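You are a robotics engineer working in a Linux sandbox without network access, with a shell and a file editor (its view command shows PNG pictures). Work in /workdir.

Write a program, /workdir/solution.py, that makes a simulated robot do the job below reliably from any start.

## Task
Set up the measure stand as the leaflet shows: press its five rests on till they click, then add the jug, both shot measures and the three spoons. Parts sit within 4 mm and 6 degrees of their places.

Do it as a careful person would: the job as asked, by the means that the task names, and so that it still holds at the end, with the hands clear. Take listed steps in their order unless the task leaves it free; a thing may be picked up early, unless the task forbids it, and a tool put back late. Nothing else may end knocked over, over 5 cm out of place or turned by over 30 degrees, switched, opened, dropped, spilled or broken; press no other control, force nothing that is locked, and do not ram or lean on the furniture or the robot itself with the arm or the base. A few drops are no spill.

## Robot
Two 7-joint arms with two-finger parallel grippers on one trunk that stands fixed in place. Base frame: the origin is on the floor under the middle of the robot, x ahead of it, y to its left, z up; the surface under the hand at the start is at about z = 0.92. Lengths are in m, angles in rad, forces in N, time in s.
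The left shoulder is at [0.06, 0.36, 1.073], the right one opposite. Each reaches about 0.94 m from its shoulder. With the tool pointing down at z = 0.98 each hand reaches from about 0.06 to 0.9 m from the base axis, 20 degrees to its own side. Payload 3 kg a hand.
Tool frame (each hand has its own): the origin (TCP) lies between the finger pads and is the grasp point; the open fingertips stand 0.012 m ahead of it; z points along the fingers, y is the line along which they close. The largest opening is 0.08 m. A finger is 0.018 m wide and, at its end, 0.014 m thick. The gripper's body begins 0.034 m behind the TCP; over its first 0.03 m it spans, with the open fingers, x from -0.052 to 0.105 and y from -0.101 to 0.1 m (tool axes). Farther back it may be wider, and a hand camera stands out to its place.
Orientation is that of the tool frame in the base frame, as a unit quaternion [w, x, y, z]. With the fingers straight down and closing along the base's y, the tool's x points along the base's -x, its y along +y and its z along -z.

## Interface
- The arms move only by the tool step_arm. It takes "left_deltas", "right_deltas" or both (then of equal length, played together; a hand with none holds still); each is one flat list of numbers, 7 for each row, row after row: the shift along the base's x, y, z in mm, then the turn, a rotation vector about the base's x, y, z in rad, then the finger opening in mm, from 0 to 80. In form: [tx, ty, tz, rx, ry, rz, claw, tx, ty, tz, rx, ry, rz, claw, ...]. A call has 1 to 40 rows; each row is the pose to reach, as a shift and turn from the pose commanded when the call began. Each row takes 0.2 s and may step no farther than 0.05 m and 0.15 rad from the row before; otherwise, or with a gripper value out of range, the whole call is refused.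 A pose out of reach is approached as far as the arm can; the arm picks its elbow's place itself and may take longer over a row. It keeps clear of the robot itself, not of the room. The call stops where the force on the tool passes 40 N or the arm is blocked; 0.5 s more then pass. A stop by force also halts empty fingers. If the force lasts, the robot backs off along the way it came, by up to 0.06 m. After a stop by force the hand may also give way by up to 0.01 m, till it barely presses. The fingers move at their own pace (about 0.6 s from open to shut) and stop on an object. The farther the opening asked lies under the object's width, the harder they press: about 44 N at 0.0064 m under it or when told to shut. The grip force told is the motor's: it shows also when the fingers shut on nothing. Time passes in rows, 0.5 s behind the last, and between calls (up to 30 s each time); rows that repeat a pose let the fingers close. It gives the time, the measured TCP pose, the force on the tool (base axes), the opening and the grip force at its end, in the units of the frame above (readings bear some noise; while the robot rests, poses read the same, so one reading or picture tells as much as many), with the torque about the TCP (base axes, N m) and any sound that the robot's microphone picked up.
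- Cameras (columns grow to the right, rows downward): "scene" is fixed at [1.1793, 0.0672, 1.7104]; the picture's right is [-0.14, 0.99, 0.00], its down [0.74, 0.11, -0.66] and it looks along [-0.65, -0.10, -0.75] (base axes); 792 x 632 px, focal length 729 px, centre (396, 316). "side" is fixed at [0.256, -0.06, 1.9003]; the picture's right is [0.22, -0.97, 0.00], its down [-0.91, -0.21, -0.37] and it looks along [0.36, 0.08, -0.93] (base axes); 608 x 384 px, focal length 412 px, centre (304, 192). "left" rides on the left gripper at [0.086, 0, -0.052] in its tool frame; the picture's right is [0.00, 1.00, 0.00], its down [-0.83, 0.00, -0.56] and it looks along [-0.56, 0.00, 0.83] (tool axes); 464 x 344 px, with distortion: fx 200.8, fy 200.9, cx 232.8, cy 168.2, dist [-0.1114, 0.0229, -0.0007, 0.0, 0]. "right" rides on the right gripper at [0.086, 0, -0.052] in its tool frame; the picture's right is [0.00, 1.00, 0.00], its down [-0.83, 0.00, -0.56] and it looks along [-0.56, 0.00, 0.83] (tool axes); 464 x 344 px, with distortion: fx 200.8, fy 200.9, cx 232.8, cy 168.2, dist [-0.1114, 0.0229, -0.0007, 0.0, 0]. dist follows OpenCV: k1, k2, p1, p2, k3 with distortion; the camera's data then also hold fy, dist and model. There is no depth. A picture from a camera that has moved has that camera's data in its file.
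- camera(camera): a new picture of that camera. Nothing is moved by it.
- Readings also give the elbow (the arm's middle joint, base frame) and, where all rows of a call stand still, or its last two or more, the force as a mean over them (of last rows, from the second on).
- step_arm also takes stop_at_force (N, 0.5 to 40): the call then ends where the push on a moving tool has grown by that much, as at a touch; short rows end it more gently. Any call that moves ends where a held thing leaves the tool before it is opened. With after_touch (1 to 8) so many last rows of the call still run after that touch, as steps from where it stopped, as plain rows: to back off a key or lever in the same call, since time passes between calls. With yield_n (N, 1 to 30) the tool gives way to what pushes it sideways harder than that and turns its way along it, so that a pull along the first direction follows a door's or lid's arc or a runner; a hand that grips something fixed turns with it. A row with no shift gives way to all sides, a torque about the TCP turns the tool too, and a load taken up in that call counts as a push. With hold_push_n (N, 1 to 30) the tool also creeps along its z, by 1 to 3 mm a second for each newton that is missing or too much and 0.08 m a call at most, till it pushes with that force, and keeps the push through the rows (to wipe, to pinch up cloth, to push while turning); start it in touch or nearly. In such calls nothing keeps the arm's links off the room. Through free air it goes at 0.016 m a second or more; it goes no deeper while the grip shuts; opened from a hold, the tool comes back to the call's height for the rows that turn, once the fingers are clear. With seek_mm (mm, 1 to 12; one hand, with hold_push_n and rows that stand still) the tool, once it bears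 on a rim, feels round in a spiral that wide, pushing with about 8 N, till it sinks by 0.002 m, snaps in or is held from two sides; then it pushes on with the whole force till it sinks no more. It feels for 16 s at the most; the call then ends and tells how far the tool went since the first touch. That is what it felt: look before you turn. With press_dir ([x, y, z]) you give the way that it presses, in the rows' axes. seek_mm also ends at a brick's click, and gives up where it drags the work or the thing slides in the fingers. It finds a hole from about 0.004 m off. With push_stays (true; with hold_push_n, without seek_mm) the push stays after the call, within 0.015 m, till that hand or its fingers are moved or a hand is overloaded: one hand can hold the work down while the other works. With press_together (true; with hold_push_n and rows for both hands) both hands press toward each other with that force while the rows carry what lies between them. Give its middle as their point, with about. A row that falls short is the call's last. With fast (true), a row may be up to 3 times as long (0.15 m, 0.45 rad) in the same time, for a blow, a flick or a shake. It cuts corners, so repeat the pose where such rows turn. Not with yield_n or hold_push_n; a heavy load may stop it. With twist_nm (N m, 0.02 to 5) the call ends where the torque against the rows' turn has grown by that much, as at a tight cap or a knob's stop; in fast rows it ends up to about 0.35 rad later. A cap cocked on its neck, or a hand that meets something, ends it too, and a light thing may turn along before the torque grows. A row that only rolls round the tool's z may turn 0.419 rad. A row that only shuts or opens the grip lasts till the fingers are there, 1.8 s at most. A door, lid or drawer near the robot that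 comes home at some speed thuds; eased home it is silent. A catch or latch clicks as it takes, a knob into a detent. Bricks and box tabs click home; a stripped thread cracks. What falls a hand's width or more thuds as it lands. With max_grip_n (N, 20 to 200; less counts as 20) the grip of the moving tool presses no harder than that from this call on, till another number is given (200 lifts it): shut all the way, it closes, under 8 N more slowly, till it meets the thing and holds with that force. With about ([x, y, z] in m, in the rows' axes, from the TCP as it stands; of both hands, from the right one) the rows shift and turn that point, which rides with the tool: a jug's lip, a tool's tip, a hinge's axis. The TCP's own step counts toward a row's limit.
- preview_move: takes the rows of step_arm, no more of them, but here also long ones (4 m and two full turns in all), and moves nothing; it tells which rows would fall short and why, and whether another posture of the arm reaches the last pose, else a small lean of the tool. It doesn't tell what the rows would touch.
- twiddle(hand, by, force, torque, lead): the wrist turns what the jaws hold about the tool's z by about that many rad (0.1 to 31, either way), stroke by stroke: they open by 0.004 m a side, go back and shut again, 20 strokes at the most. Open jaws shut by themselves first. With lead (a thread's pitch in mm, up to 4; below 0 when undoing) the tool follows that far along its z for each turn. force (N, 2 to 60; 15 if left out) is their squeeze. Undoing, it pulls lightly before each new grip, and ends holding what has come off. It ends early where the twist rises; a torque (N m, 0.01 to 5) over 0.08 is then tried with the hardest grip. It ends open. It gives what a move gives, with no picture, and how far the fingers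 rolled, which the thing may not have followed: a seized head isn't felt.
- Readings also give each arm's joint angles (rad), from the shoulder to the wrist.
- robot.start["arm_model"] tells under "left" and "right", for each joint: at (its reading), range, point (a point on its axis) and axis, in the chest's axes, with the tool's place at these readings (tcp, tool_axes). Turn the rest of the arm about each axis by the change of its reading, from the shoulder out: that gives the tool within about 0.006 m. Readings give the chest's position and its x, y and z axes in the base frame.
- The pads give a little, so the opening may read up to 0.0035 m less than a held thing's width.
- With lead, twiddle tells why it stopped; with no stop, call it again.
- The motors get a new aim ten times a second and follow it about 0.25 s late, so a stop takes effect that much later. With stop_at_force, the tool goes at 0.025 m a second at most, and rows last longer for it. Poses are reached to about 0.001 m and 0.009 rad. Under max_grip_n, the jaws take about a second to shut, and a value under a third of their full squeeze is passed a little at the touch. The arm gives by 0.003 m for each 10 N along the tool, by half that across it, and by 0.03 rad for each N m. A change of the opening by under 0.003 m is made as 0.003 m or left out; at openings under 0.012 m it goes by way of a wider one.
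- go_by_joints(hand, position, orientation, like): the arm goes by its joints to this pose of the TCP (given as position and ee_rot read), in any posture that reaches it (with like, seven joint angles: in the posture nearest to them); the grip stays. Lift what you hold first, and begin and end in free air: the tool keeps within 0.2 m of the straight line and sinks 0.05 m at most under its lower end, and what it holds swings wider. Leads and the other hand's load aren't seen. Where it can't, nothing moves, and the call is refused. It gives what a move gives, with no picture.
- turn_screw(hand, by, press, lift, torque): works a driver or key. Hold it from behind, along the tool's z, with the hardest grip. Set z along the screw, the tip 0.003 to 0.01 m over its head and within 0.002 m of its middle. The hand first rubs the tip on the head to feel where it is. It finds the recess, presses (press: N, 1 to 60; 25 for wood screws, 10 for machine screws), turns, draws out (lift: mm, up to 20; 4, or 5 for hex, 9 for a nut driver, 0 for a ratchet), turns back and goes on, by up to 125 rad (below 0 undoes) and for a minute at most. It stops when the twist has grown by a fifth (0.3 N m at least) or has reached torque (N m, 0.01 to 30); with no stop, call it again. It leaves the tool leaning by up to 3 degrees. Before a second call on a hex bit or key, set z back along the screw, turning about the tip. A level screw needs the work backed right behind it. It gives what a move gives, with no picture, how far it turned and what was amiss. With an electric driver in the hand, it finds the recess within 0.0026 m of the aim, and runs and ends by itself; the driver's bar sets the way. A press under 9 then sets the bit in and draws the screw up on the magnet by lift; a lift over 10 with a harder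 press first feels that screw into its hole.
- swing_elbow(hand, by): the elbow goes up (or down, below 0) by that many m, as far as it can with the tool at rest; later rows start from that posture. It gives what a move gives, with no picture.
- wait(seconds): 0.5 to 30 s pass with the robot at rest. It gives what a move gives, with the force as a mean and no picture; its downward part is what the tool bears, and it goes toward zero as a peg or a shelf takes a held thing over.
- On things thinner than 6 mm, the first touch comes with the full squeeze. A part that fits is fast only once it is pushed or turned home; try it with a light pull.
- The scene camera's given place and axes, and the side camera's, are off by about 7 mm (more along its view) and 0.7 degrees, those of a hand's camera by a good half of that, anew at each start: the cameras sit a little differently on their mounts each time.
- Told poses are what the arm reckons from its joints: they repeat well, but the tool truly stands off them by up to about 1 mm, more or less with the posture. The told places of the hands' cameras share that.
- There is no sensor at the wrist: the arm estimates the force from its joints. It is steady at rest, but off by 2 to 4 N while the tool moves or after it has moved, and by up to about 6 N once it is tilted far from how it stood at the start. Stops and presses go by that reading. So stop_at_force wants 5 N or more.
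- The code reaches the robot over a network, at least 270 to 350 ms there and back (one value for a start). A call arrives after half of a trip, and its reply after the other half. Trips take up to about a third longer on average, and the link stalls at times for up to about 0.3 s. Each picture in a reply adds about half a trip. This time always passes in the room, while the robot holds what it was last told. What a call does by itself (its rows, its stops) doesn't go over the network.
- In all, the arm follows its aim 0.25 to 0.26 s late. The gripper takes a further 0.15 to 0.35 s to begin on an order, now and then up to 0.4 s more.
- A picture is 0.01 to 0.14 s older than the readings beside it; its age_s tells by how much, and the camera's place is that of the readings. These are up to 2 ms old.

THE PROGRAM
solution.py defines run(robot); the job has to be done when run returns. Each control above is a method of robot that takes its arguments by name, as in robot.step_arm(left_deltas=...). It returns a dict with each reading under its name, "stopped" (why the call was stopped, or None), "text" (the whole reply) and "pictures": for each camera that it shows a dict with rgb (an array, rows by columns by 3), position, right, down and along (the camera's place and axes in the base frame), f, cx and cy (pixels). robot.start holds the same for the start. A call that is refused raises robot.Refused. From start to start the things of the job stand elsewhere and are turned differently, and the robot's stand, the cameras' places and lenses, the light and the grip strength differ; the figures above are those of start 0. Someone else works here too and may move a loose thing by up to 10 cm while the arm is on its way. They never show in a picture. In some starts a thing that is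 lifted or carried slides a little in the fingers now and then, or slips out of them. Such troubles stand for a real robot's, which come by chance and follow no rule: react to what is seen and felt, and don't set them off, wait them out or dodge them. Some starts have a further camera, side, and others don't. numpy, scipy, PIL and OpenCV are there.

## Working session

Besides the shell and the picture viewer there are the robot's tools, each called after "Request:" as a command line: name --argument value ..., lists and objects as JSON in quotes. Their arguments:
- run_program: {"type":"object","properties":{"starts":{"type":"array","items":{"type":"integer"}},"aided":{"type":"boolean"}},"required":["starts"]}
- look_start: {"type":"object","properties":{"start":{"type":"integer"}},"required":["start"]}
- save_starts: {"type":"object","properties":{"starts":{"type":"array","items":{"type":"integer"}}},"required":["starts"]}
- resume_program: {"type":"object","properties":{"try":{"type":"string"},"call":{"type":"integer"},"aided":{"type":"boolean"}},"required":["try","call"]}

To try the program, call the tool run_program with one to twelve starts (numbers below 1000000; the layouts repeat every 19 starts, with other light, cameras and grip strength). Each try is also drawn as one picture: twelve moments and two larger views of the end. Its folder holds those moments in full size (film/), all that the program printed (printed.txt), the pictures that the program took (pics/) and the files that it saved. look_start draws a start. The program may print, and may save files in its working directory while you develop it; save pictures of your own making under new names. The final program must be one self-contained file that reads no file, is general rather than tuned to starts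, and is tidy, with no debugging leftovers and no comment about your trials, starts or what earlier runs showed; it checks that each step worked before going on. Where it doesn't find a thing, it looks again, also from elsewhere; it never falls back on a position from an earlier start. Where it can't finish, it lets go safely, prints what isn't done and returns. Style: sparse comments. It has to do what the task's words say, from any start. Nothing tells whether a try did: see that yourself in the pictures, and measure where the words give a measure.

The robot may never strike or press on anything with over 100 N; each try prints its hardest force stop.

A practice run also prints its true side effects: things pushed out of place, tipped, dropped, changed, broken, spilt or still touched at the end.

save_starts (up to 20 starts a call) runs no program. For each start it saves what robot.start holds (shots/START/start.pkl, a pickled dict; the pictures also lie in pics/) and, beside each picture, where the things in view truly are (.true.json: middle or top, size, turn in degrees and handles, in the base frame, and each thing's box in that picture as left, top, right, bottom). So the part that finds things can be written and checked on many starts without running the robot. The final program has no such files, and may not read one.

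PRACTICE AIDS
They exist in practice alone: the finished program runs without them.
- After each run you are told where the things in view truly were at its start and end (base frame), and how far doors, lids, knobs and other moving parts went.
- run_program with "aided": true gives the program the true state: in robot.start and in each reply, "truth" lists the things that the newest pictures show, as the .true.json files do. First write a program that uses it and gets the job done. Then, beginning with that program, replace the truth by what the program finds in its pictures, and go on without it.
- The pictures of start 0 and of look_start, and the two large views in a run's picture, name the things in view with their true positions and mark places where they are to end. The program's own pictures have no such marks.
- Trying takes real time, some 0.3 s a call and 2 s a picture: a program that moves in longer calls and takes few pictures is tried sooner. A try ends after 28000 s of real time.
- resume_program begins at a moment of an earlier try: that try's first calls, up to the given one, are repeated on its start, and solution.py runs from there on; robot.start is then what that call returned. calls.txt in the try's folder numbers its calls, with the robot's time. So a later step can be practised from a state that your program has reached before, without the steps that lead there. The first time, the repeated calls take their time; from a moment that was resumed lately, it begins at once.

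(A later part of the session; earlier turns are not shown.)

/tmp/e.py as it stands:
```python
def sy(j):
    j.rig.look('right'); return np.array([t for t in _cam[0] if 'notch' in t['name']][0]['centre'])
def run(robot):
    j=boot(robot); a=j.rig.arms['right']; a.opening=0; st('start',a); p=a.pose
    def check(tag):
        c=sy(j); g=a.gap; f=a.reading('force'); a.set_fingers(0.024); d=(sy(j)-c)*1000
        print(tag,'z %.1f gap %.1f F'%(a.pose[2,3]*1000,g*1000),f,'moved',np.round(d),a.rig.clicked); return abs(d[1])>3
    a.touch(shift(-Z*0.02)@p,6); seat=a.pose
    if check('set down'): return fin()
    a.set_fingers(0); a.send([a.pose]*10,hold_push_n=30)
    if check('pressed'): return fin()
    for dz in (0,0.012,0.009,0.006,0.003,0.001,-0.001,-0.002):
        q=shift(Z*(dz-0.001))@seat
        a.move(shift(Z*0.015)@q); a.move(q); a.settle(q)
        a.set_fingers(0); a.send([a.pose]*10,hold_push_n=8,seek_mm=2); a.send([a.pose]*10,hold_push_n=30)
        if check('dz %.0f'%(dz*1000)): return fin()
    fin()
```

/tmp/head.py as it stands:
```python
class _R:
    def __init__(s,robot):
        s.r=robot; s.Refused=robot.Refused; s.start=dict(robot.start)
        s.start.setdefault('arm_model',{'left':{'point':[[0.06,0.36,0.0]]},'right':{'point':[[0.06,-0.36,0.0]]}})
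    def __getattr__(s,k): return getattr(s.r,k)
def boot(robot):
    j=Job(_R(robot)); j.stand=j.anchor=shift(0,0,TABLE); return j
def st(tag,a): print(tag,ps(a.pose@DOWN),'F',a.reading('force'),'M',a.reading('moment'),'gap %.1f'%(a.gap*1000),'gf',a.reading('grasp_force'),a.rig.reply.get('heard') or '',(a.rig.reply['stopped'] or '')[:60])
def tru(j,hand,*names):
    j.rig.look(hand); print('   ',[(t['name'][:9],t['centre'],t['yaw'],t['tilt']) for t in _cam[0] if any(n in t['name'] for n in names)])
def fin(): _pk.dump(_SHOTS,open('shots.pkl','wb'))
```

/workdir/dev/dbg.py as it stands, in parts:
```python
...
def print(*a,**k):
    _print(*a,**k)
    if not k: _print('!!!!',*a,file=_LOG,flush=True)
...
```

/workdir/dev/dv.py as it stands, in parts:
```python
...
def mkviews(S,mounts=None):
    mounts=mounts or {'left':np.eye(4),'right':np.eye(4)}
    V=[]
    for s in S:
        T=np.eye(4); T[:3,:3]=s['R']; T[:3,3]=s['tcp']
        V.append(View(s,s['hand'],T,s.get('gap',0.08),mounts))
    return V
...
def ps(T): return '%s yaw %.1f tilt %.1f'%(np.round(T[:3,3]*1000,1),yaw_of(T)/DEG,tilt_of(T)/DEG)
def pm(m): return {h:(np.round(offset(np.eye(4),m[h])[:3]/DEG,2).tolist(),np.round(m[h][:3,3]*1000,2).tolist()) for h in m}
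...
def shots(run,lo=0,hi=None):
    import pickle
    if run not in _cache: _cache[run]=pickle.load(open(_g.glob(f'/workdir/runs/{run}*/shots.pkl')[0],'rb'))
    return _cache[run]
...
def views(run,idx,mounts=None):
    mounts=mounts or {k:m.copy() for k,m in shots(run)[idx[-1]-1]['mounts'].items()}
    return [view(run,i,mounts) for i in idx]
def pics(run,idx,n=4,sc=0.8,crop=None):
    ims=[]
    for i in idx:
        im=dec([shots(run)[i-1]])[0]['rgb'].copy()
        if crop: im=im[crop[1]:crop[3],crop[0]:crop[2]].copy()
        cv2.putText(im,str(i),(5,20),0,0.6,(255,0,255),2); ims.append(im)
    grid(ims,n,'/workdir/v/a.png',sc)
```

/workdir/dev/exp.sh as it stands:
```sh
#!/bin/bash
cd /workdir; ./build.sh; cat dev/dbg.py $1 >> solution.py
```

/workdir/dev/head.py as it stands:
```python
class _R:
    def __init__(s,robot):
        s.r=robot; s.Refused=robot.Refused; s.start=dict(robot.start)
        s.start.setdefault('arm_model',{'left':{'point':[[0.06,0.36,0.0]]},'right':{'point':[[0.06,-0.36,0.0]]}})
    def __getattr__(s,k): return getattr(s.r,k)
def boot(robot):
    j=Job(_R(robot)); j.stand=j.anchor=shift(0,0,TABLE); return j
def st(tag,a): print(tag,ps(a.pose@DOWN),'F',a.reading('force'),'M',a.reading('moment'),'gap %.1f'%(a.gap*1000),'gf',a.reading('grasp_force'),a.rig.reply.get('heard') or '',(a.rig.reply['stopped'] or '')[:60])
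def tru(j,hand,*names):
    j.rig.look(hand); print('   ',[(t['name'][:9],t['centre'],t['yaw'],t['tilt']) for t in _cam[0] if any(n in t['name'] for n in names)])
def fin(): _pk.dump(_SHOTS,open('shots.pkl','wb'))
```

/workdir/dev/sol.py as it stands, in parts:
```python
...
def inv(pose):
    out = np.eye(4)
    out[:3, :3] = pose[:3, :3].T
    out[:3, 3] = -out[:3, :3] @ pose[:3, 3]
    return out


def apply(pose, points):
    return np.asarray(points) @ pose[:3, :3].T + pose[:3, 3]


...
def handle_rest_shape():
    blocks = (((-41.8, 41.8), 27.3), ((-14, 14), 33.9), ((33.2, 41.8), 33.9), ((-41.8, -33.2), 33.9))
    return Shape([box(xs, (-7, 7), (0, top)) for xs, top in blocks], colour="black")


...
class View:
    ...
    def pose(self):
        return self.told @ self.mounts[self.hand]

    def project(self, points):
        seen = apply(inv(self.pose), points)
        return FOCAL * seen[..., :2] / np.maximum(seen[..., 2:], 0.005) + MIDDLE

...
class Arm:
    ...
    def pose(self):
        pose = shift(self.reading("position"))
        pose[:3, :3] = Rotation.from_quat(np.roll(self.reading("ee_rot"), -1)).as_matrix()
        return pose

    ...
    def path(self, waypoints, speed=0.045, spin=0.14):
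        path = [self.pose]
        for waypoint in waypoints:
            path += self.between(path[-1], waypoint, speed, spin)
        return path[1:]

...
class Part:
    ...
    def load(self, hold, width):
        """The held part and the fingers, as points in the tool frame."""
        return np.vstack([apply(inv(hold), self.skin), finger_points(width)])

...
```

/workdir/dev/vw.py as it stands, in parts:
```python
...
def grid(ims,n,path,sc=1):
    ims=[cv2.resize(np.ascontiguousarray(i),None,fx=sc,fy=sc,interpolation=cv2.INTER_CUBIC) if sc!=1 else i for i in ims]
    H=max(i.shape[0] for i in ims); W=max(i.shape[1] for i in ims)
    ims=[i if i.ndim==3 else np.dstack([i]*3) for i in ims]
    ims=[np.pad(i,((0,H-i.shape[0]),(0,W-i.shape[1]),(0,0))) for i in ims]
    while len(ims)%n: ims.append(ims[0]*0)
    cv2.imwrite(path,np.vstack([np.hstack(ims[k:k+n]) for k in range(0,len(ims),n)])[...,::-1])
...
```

Request:
resume_program --try "010_start25" --call 200 --aided true

```text
start 25: the program ran to its end; ended at 392 s after 4 calls; force stops 0; side effects: none; picture: runs/012_start25/film.png
truly, at the start (base frame, m): walnut measure stand middle [0.736, 0.052, 0.931], turned -90.0 degrees; measuring jug middle [0.589, 0.472, 0.974], turned 145.0 degrees; double shot measure middle [0.574, 0.13, 0.958], turned -102.0 degrees; single shot measure middle [0.741, 0.47, 0.933], turned 14.0 degrees; measuring tablespoon middle [0.76, 0.282, 0.925], turned -70.0 degrees; measuring teaspoon middle [0.607, 0.32, 0.923], turned -77.0 degrees; bar spoon middle [0.64, 0.039, 0.932], turned -95.0 degrees; brass fork rest middle [0.558, 0.067, 0.947], turned -90.0 degrees; brass fork rest middle [0.532, 0.015, 0.936], turned 141.0 degrees; large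 spoon cup middle [0.558, -0.033, 0.937], turned -90.0 degrees; small spoon cup middle [0.559, -0.093, 0.939], turned -90.0 degrees; notched handle rest middle [0.559, -0.173, 0.945], turned 0.0 degrees; narrow parts board middle [0.559, -0.068, 0.926], turned -90.0 degrees; ice tongs middle [0.608, -0.365, 0.931], turned -87.0 degrees; cocktail strainer middle [0.744, -0.239, 0.927], turned -82.0 degrees
truly, at the end (base frame, m): walnut measure stand middle [0.738, 0.053, 0.931], turned -90.0 degrees; measuring jug middle [0.589, 0.472, 0.974], turned 145.0 degrees; double shot measure middle [0.574, 0.13, 0.958], turned -102.0 degrees; single shot measure middle [0.741, 0.47, 0.933], turned 14.0 degrees; measuring tablespoon middle [0.76, 0.282, 0.925], turned -70.0 degrees; measuring teaspoon middle [0.607, 0.32, 0.923], turned -77.0 degrees; bar spoon middle [0.619, 0.098, 0.932], turned -95.0 degrees; brass fork rest middle [0.686, 0.143, 0.953], turned -90.0 degrees; brass fork rest middle [0.686, -0.007, 0.953], turned -90.0 degrees; large spoon cup middle [0.558, -0.033, 0.937], turned -90.0 degrees; small spoon cup middle [0.559, -0.093, 0.939], turned -90.0 degrees; notched handle rest middle [0.751, -0.025, 0.953], turned -91.0 degrees; measure stand leaflet middle [0.912, 0.05, 1.053], turned -90.0 degrees; narrow parts board middle [0.559, -0.068, 0.926], turned -90.0 degrees; cocktail strainer middle [0.744, -0.239, 0.927], turned -82.0 degrees; cocktail shaker middle [0.935, -0.265, 0.988], turned -90.0 degrees
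truly, parts that move: syrup pump slides from 0 (shut) to 20 (open) mm: -0 at the start, -0 to -0 on the way, -0 at the end
start (750.8 -21.7 974.6 y0.0 t0.2) F [ 0.9  0.1 -2.5] M [-0.05  0.05  0.02] gap 13.9 gf 35.9  
set down z 957.2 gap 13.9 F [ 0.2 -1.  -0.4] moved [ 0. -3.  1.] False
```

```bash
cd /workdir && export OMP_NUM_THREADS=1; python - <<'EOF'
import sys; sys.path.insert(0,'dev')
from dv import *
import pickle,glob
R=pickle.load(open('dev/close.pkl','rb')); ims=[]; sh=handle_rest_shape()
for f,i,name,p,a in R:
    if name=='handle rest' and p[2,2]<0.5:
        S=pickle.load(open(f,'rb'))
        for v in mkviews(S[i:i+3],S[-1]['mounts']):
            e=apply(inv(p),v.pose[:3,3])
            if e[2]<-0.045:
                uv=v.project(apply(p,sh.corners)); x0,y0=np.maximum(uv.min(0).astype(int)-8,0); x1,y1=uv.max(0).astype(int)+8
                im=(np.clip(v.rgb[y0:y1,x0:x1]*2.2,0,1)**0.7*255).astype('uint8'); sc=330/max(im.shape[:2])
                ims.append(cv2.resize(im,None,fx=sc,fy=sc,interpolation=cv2.INTER_CUBIC))
print(len(ims)); grid(ims[:8],4,'v/a.png')
EOF
```

```text
3
```

View /workdir/v/a.png

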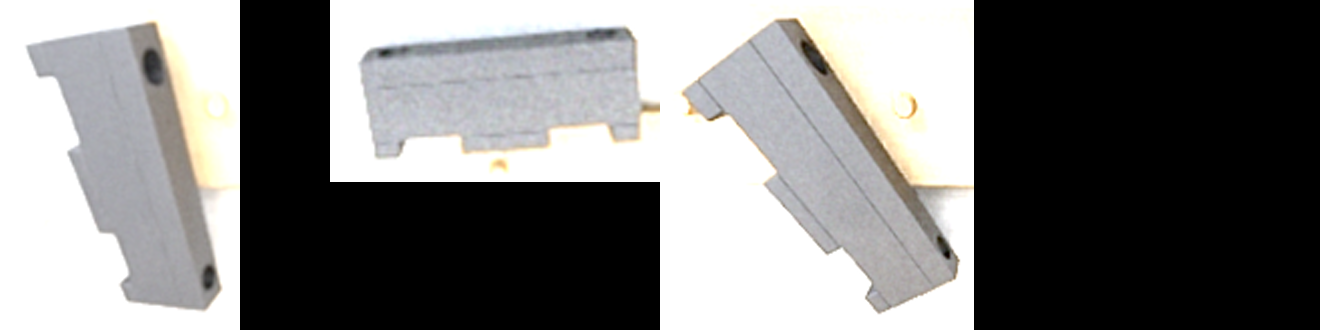

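```bash
cd /workdir && export OMP_NUM_THREADS=1
python - <<'EOF'
import sys; sys.path.insert(0,'dev')
from dv import *
run='010_start19'
for i in range(1,21):
    s=shots(run)[i-1]; print(i,s['hand'],s['tag'],np.round(s['tcp']*1000), None if s['stand'] is None else ps(s['stand']),pm(s['mounts'])['left'])
pics(run,range(7,19),4,0.7)
EOF
```

```text
1 right find_stand [ 550.  -80. 1180.] None ([0.0, 0.0, 0.0], [0.0, 0.0, 0.0])
2 right find_stand [ 669. -181. 1070.] [ 739.4 -149.6  919.7] yaw 0.3 tilt 0.0 ([0.0, 0.0, 0.0], [0.0, 0.0, 0.0])
3 right find_stand [ 670. -179. 1070.] [ 739.4 -149.6  919.7] yaw 0.3 tilt 0.0 ([0.0, 0.0, 0.0], [0.0, 0.0, 0.0])
4 right find_stand [ 670. -180. 1070.] [ 739.4 -149.6  919.7] yaw 0.3 tilt 0.0 ([0.0, 0.0, 0.0], [0.0, 0.0, 0.0])
5 right find_stand [ 709. -110. 1030.] [ 739.4 -149.6  919.7] yaw 0.3 tilt 0.0 ([0.0, 0.0, 0.0], [0.0, 0.0, 0.0])
6 right find_stand [ 709. -230. 1039.] [ 739.4 -149.6  919.7] yaw 0.3 tilt 0.0 ([0.0, 0.0, 0.0], [0.0, 0.0, 0.0])
7 left find_stand [ 550.   81. 1180.] [ 735.7 -147.4  919.2] yaw 0.1 tilt 0.0 ([0.0, 0.0, 0.0], [0.0, 0.0, 0.0])
8 left find_stand [ 639.  -97. 1070.] [ 748.6 -158.   920.1] yaw 1.0 tilt 0.0 ([0.0, 0.0, 0.0], [0.0, 0.0, 0.0])
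9 left find_stand [ 640.  -99. 1071.] [ 748.6 -158.   920.1] yaw 1.0 tilt 0.0 ([0.0, 0.0, 0.0], [0.0, 0.0, 0.0])
10 left find_stand [ 639.  -98. 1070.] [ 748.6 -158.   920.1] yaw 1.0 tilt 0.0 ([0.0, 0.0, 0.0], [0.0, 0.0, 0.0])
11 left find_stand [ 717.  -58. 1031.] [ 748.6 -158.   920.1] yaw 1.0 tilt 0.0 ([0.0, 0.0, 0.0], [0.0, 0.0, 0.0])
12 left find_stand [ 673. -141. 1040.] [ 748.6 -158.   920.1] yaw 1.0 tilt 0.0 ([0.0, 0.0, 0.0], [0.0, 0.0, 0.0])
13 left find_stand [ 550. -100. 1180.] [ 741.5 -154.9  920.4] yaw 1.1 tilt 0.0 ([0.0, 0.0, 0.0], [0.0, 0.0, 0.0])
14 left find_stand [ 644.  -92. 1070.] [ 746.1 -146.7  920. ] yaw 0.5 tilt 0.0 ([0.0, 0.0, 0.0], [0.0, 0.0, 0.0])
15 left find_stand [ 644.  -93. 1070.] [ 746.1 -146.7  920. ] yaw 0.5 tilt 0.0 ([0.0, 0.0, 0.0], [0.0, 0.0, 0.0])
16 left find_stand [ 644.  -93. 1070.] [ 746.1 -146.7  920. ] yaw 0.5 tilt 0.0 ([0.0, 0.0, 0.0], [0.0, 0.0, 0.0])
17 left find_stand [ 715.  -46. 1030.] [ 746.1 -146.7  920. ] yaw 0.5 tilt 0.0 ([0.0, 0.0, 0.0], [0.0, 0.0, 0.0])
18 left find_stand [ 670. -129. 1040.] [ 746.1 -146.7  920. ] yaw 0.5 tilt 0.0 ([0.0, 0.0, 0.0], [0.0, 0.0, 0.0])
19 left take_stock [ 593.  -18. 1104.] [ 738.3 -151.8  920.6] yaw 0.6 tilt 0.0 ([0.34, 0.03, 0.02], [0.37, -1.24, 2.53])
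20 left take_stock [ 593.  122. 1104.] [ 738.3 -151.8  920.6] yaw 0.6 tilt 0.0 ([0.34, 0.03, 0.02], [0.37, -1.24, 2.53])
```

View /workdir/v/a.png

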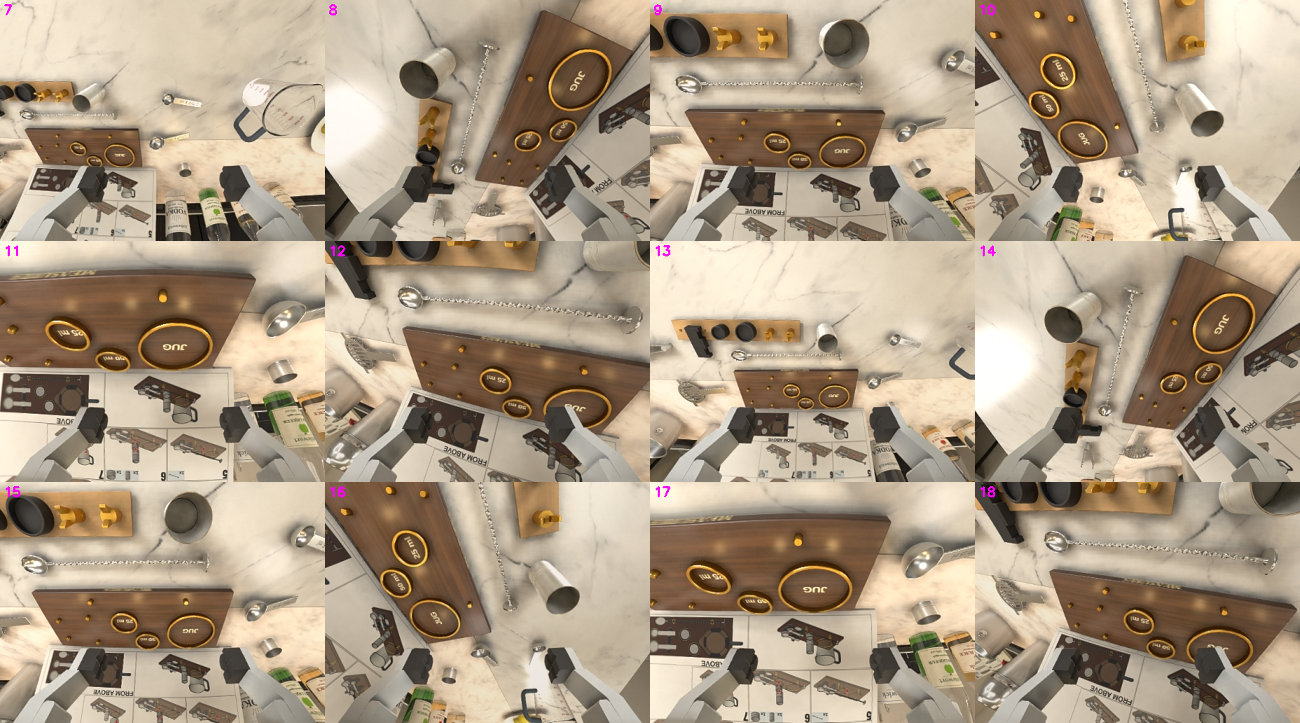

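```bash
cd /workdir && wc -l src/*.py dev/*.py && cat src/a_geom.py src/b_shapes.py
```

```text
   105 src/a_geom.py
   137 src/b_shapes.py
   203 src/c_vision.py
   116 src/d_find.py
   136 src/e_arm.py
   102 src/f_space.py
   224 src/g_parts.py
   142 src/h_plan.py
   208 src/i_bench.py
   217 src/j_job.py
    85 dev/dbg.py
    93 dev/dv.py
    11 dev/head.py
     8 dev/lay.py
  1590 dev/sol.py
    22 dev/t_cal.py
    22 dev/t_close.py
    20 dev/t_find.py
    20 dev/t_pl2.py
    39 dev/t_plan.py
    37 dev/vw.py
    38 dev/xbase.py
  3575 total
"""Sets up the measure stand as its leaflet shows.

Parts are found by fitting their shapes to the hand cameras' pictures. Poses are 4x4 matrices in
the base frame; a part's origin is the middle of its underside, with z up.
"""
import collections
import itertools

import cv2
import numpy as np
from scipy.ndimage import maximum_filter1d
from scipy.spatial import ConvexHull
from scipy.spatial.transform import Rotation

MM = 0.001
DEG = np.pi / 180
X, Y, Z = np.eye(3)
DOWN = np.diag([-1.0, 1, -1, 1])
HANDS = ("right", "left")


class Trouble(Exception):
    """A step did not work; the scene has to be looked at again."""


# ---------------------------------------------------------------- geometry

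def first(item):
    return item[0]


def unit(v):
    return v / np.maximum(np.linalg.norm(v, axis=-1, keepdims=True), 1e-12)


def shift(*xyz):
    pose = np.eye(4)
    pose[:3, 3] = xyz[0] if len(xyz) == 1 else xyz
    return pose


def turn(vector, about=None):
    pose = np.eye(4)
    pose[:3, :3] = cv2.Rodrigues(np.asarray(vector, float))[0]
    if about is not None:
        pose[:3, 3] = about - pose[:3, :3] @ about
    return pose


def inv(pose):
    out = np.eye(4)
    out[:3, :3] = pose[:3, :3].T
    out[:3, 3] = -out[:3, :3] @ pose[:3, 3]
    return out


def apply(pose, points):
    return np.asarray(points) @ pose[:3, :3].T + pose[:3, 3]


def offset(a, b):
    """The turn and the shift, in base axes, that lead from pose a to pose b."""
    return np.r_[Rotation.from_matrix(b[:3, :3] @ a[:3, :3].T).as_rotvec(), b[:3, 3] - a[:3, 3]]


def nudge(pose, step):
    return shift(step[3:]) @ turn(step[:3], pose[:3, 3]) @ pose


def distance(a, b):
    step = offset(a, b)
    return np.linalg.norm(step[3:]), np.linalg.norm(step[:3])


def wrap(angle, period=2 * np.pi):
    return (angle + period / 2) % period - period / 2


def yaw_of(pose):
    return np.arctan2(pose[..., 1, 0] - pose[..., 0, 1], pose[..., 0, 0] + pose[..., 1, 1])


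def tilt_of(pose):
    return np.arccos(np.clip(pose[..., 2, 2], -1, 1))


def swing(a, b):
    """The least turn that takes direction a to direction b."""
    axis = np.cross(a, b)
    return turn(unit(axis) * np.arctan2(np.linalg.norm(axis), a @ b))


def box(xs, ys, zs):
    return np.array(list(itertools.product(xs, ys, zs)), float) * MM


def circle(r, z, x=0, y=0, ry=None, n=36):
    a = np.arange(n) * 2 * np.pi / n
    return np.c_[x + r * np.cos(a), y + (ry or r) * np.sin(a), np.full(n, z)] * MM


def lathe(profile, x=0, y=0, n=36):
    return np.vstack([circle(r, z, x, y, n=n) for r, z in profile])


# ---------------------------------------------------------------- shapes (sizes in mm)

class Shape:
    """Convex solids, whose joint outline shows, and wires: edges seen from the side they face.

    An edge's sign is 1 where the shape's colour lies inside it, -1 where outside, 0 if unknown.
    """

    def __init__(self, solids, wires=(), colour=None, glass=()):
        self.solids, self.wires, self.colour = solids, wires, colour
        self.bulk = [*solids, *glass]
        self.corners = np.vstack(self.bulk)
        self.middle = (self.corners.min(0) + self.corners.max(0)) / 2
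        self.pivot = wires[0][0][1:].mean(0) if wires else self.middle
        self.radius = np.linalg.norm(self.corners - self.middle, axis=1).max()

    def edges(self, relative, spacing):
        """Points, tangents and signs along the edges that a camera sees."""
        def flatten(points):
            seen = apply(relative, points)
            return seen[:, :2] / np.maximum(seen[:, 2:], 0.005)

        def walk(path):
            length = np.r_[0, np.cumsum(np.linalg.norm(np.diff(np.clip(flatten(path), -3, 3), axis=0), axis=1))]
            at = np.arange(min(spacing, length[-1]) / 2, length[-1], spacing)
            i = np.clip(np.searchsorted(length, at) - 1, 0, len(path) - 2)
            share = (at - length[i]) / np.maximum(length[i + 1] - length[i], 1e-9)
            return path[i] + share[:, None] * (path[i + 1] - path[i]), path[i + 1] - path[i]

        hulls, found = [], []
        for solid in self.solids:
            flat = flatten(solid)
            ring = cv2.convexHull(flat.astype(np.float32), returnPoints=False)[:, 0]
            ring = np.r_[ring, ring[0]]
            outward = unit(np.diff(flat[ring], axis=0))[:, ::-1] * [1, -1]
            hulls.append((outward, (outward * flat[ring[:-1]]).sum(1)))
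            found.append(walk(solid[ring]))
        owner = np.concatenate([np.full(len(p), i) for i, (p, _) in enumerate(found)])
        points, tangents = (np.vstack(a) for a in zip(*found))
        if len(hulls) > 1:
            normals = unit(flatten(points + 1e-3 * tangents) - flatten(points))[:, ::-1] * [1, -1]
            beside = flatten(points) + normals * 0.8 / FOCAL
            free = np.ones(len(points), bool)
            for i, (outward, limit) in enumerate(hulls):
                free &= (owner == i) | ((beside @ outward.T - limit).max(1) > 0)
            points, tangents = points[free], tangents[free]
        signs = np.ones(len(points))
        eye = inv(relative)[:3, 3]
        for wire, facing, sign in self.wires:
            if unit(eye - wire.mean(0)) @ facing > 0.15:
                more = walk(wire)
                points, tangents = np.vstack([points, more[0]]), np.vstack([tangents, more[1]])
                signs = np.r_[signs, np.full(len(more[0]), sign)]
        return points, tangents, signs


def loop(points, facing=Z, sign=0):
    return np.vstack([points[::-1], points[-1:]]), facing, sign


def finger_solids(gap):
    """The fingers in the tool frame."""
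    half = gap / MM / 2
    finger = [np.vstack([box((-9, 9), (half, half + 14), (12,)), box((-9, 9), (half, half + 15), (-6,))]),
              np.vstack([box((-9, 9), (half + 7, half + 15), (-4,)), box((-10.5, 10.5), (half + 8, half + 26.5), (-28,))]),
              box((-10.5, 10.5), (half, half + 26.5), (-24, -40))]
    return finger + [solid * [1, -1, 1] for solid in finger]


def fork_shape():
    corners = ((3, 24.3), (8.3, 24.3), (10.3, 37.9), (8.3, 37.9), (3, 30.8))
    prong = np.array([(x, y, z) for x, z in corners for y in (-2.9, 2.9)]) * MM
    return Shape([lathe([(8.45, 0), (8.45, 24.3)], n=24), prong, prong * [-1, 1, 1]], colour="brass")


def handle_rest_shape():
    blocks = (((-41.8, 41.8), 27.3), ((-14, 14), 33.9), ((33.2, 41.8), 33.9), ((-41.8, -33.2), 33.9))
    return Shape([box(xs, (-7, 7), (0, top)) for xs, top in blocks], colour="black")


def cup_shape(radius, height):
    return Shape([lathe([(radius, 0), (radius, height)])], [loop(circle(radius - 3.1, height))], "black")


def measure_shape(height):
    return Shape([lathe([(18.35, 0), (18.35, height)])], [loop(circle(17.9, height))])


def spoon_shape(radius, depth, length):
    bowl = lathe([(radius * np.sin(a), depth * (1 - np.cos(a))) for a in np.linspace(0.2, np.pi / 2, 6)], n=28)
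    return Shape([bowl, box((-7.3, 7.3), (radius - 1, length), (depth - 1.4, depth))],
                 [loop(circle(radius - 1, depth))])


def bar_spoon_shape():
    """Its origin is the middle of the shaft."""
    def rod(radius, start, end, n):
        return lathe([(radius, start), (radius, end)], n=n)[:, [0, 2, 1]]

    bowl = np.vstack([circle(14 * np.sin(a), 1 - 8.5 * np.cos(a), 0, -116, 21 * np.sin(a), 28)
                      for a in np.linspace(0.2, np.pi / 2, 4)])
    return Shape([bowl, rod(1.8, -96, 136, 8), rod(12.8, 134.8, 136.8, 24)],
                 [loop(circle(13.3, 1, 0, -116, 20.3))], "glitter")


def jug_shape():
    """Its handle points along y; of the clear body only the rim shows."""
    def rim(radius):
        points = circle(radius, 108, n=72)
        spout = np.exp(-(np.arctan2(points[:, 0], -points[:, 1]) / (18 * DEG)) ** 2)
        points[:, :2] *= 1 + spout[:, None] * 12.3 / radius
        return points

    ball = lathe([(5.9 * np.sin(a), 5.9 * np.cos(a)) for a in np.linspace(0.15, 3, 7)], n=12)
    path = np.array([(0, 54, 98.8), (0, 75, 99), (0, 90.4, 88), (0, 90, 65), (0, 87.2, 36), (0, 72, 27.7), (0, 47, 24)])
    handle = [np.vstack([ball + a * MM, ball + b * MM]) for a, b in zip(path, path[1:])]
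    return Shape(handle, [loop(rim(51), Z, 1), loop(rim(48.6), Z, -1)], "dark", [np.vstack([circle(38, 0), rim(51)])])


STAND_TOP, PEG_TOP = 14, 21.7
RINGS = {"jug": (16, 105, 40), "double measure": (40, 25, 20), "single measure": (-8, -12, 20)}
PEGS = ((-52, 90), (-52, -60), (46, -75), (-18, -75), (37.3, -135), (-9.8, -135))


def stand_shape():
    wires = [loop(circle(3.05, PEG_TOP, x, y, n=16), Z, -1) for x, y in PEGS]
    for x, y, r in RINGS.values():
        wires += [loop(circle(r - 0.25, PEG_TOP, x, y, n=64), Z, 1), loop(circle(r + 3.15, PEG_TOP, x, y, n=64), Z, -1)]
    return Shape([box((-67.2, 67.2), (-164.6, 164.6), (0, STAND_TOP - 0.4))], wires, "dark")


STAND = stand_shape()
STAND_BULK = [box((-67.5, 67.5), (-165, 165), (0, STAND_TOP)), *(circle(3, 22, *peg) for peg in PEGS),
              *(circle(r + 3, 22, x, y) for x, y, r in RINGS.values())]
BOARD = Shape([box((-25, 25), (-155, 155), (0, 8))], glass=[circle(3, 12, 0, y) for y in (135, 90, 35, -25, -73, -137)])
```

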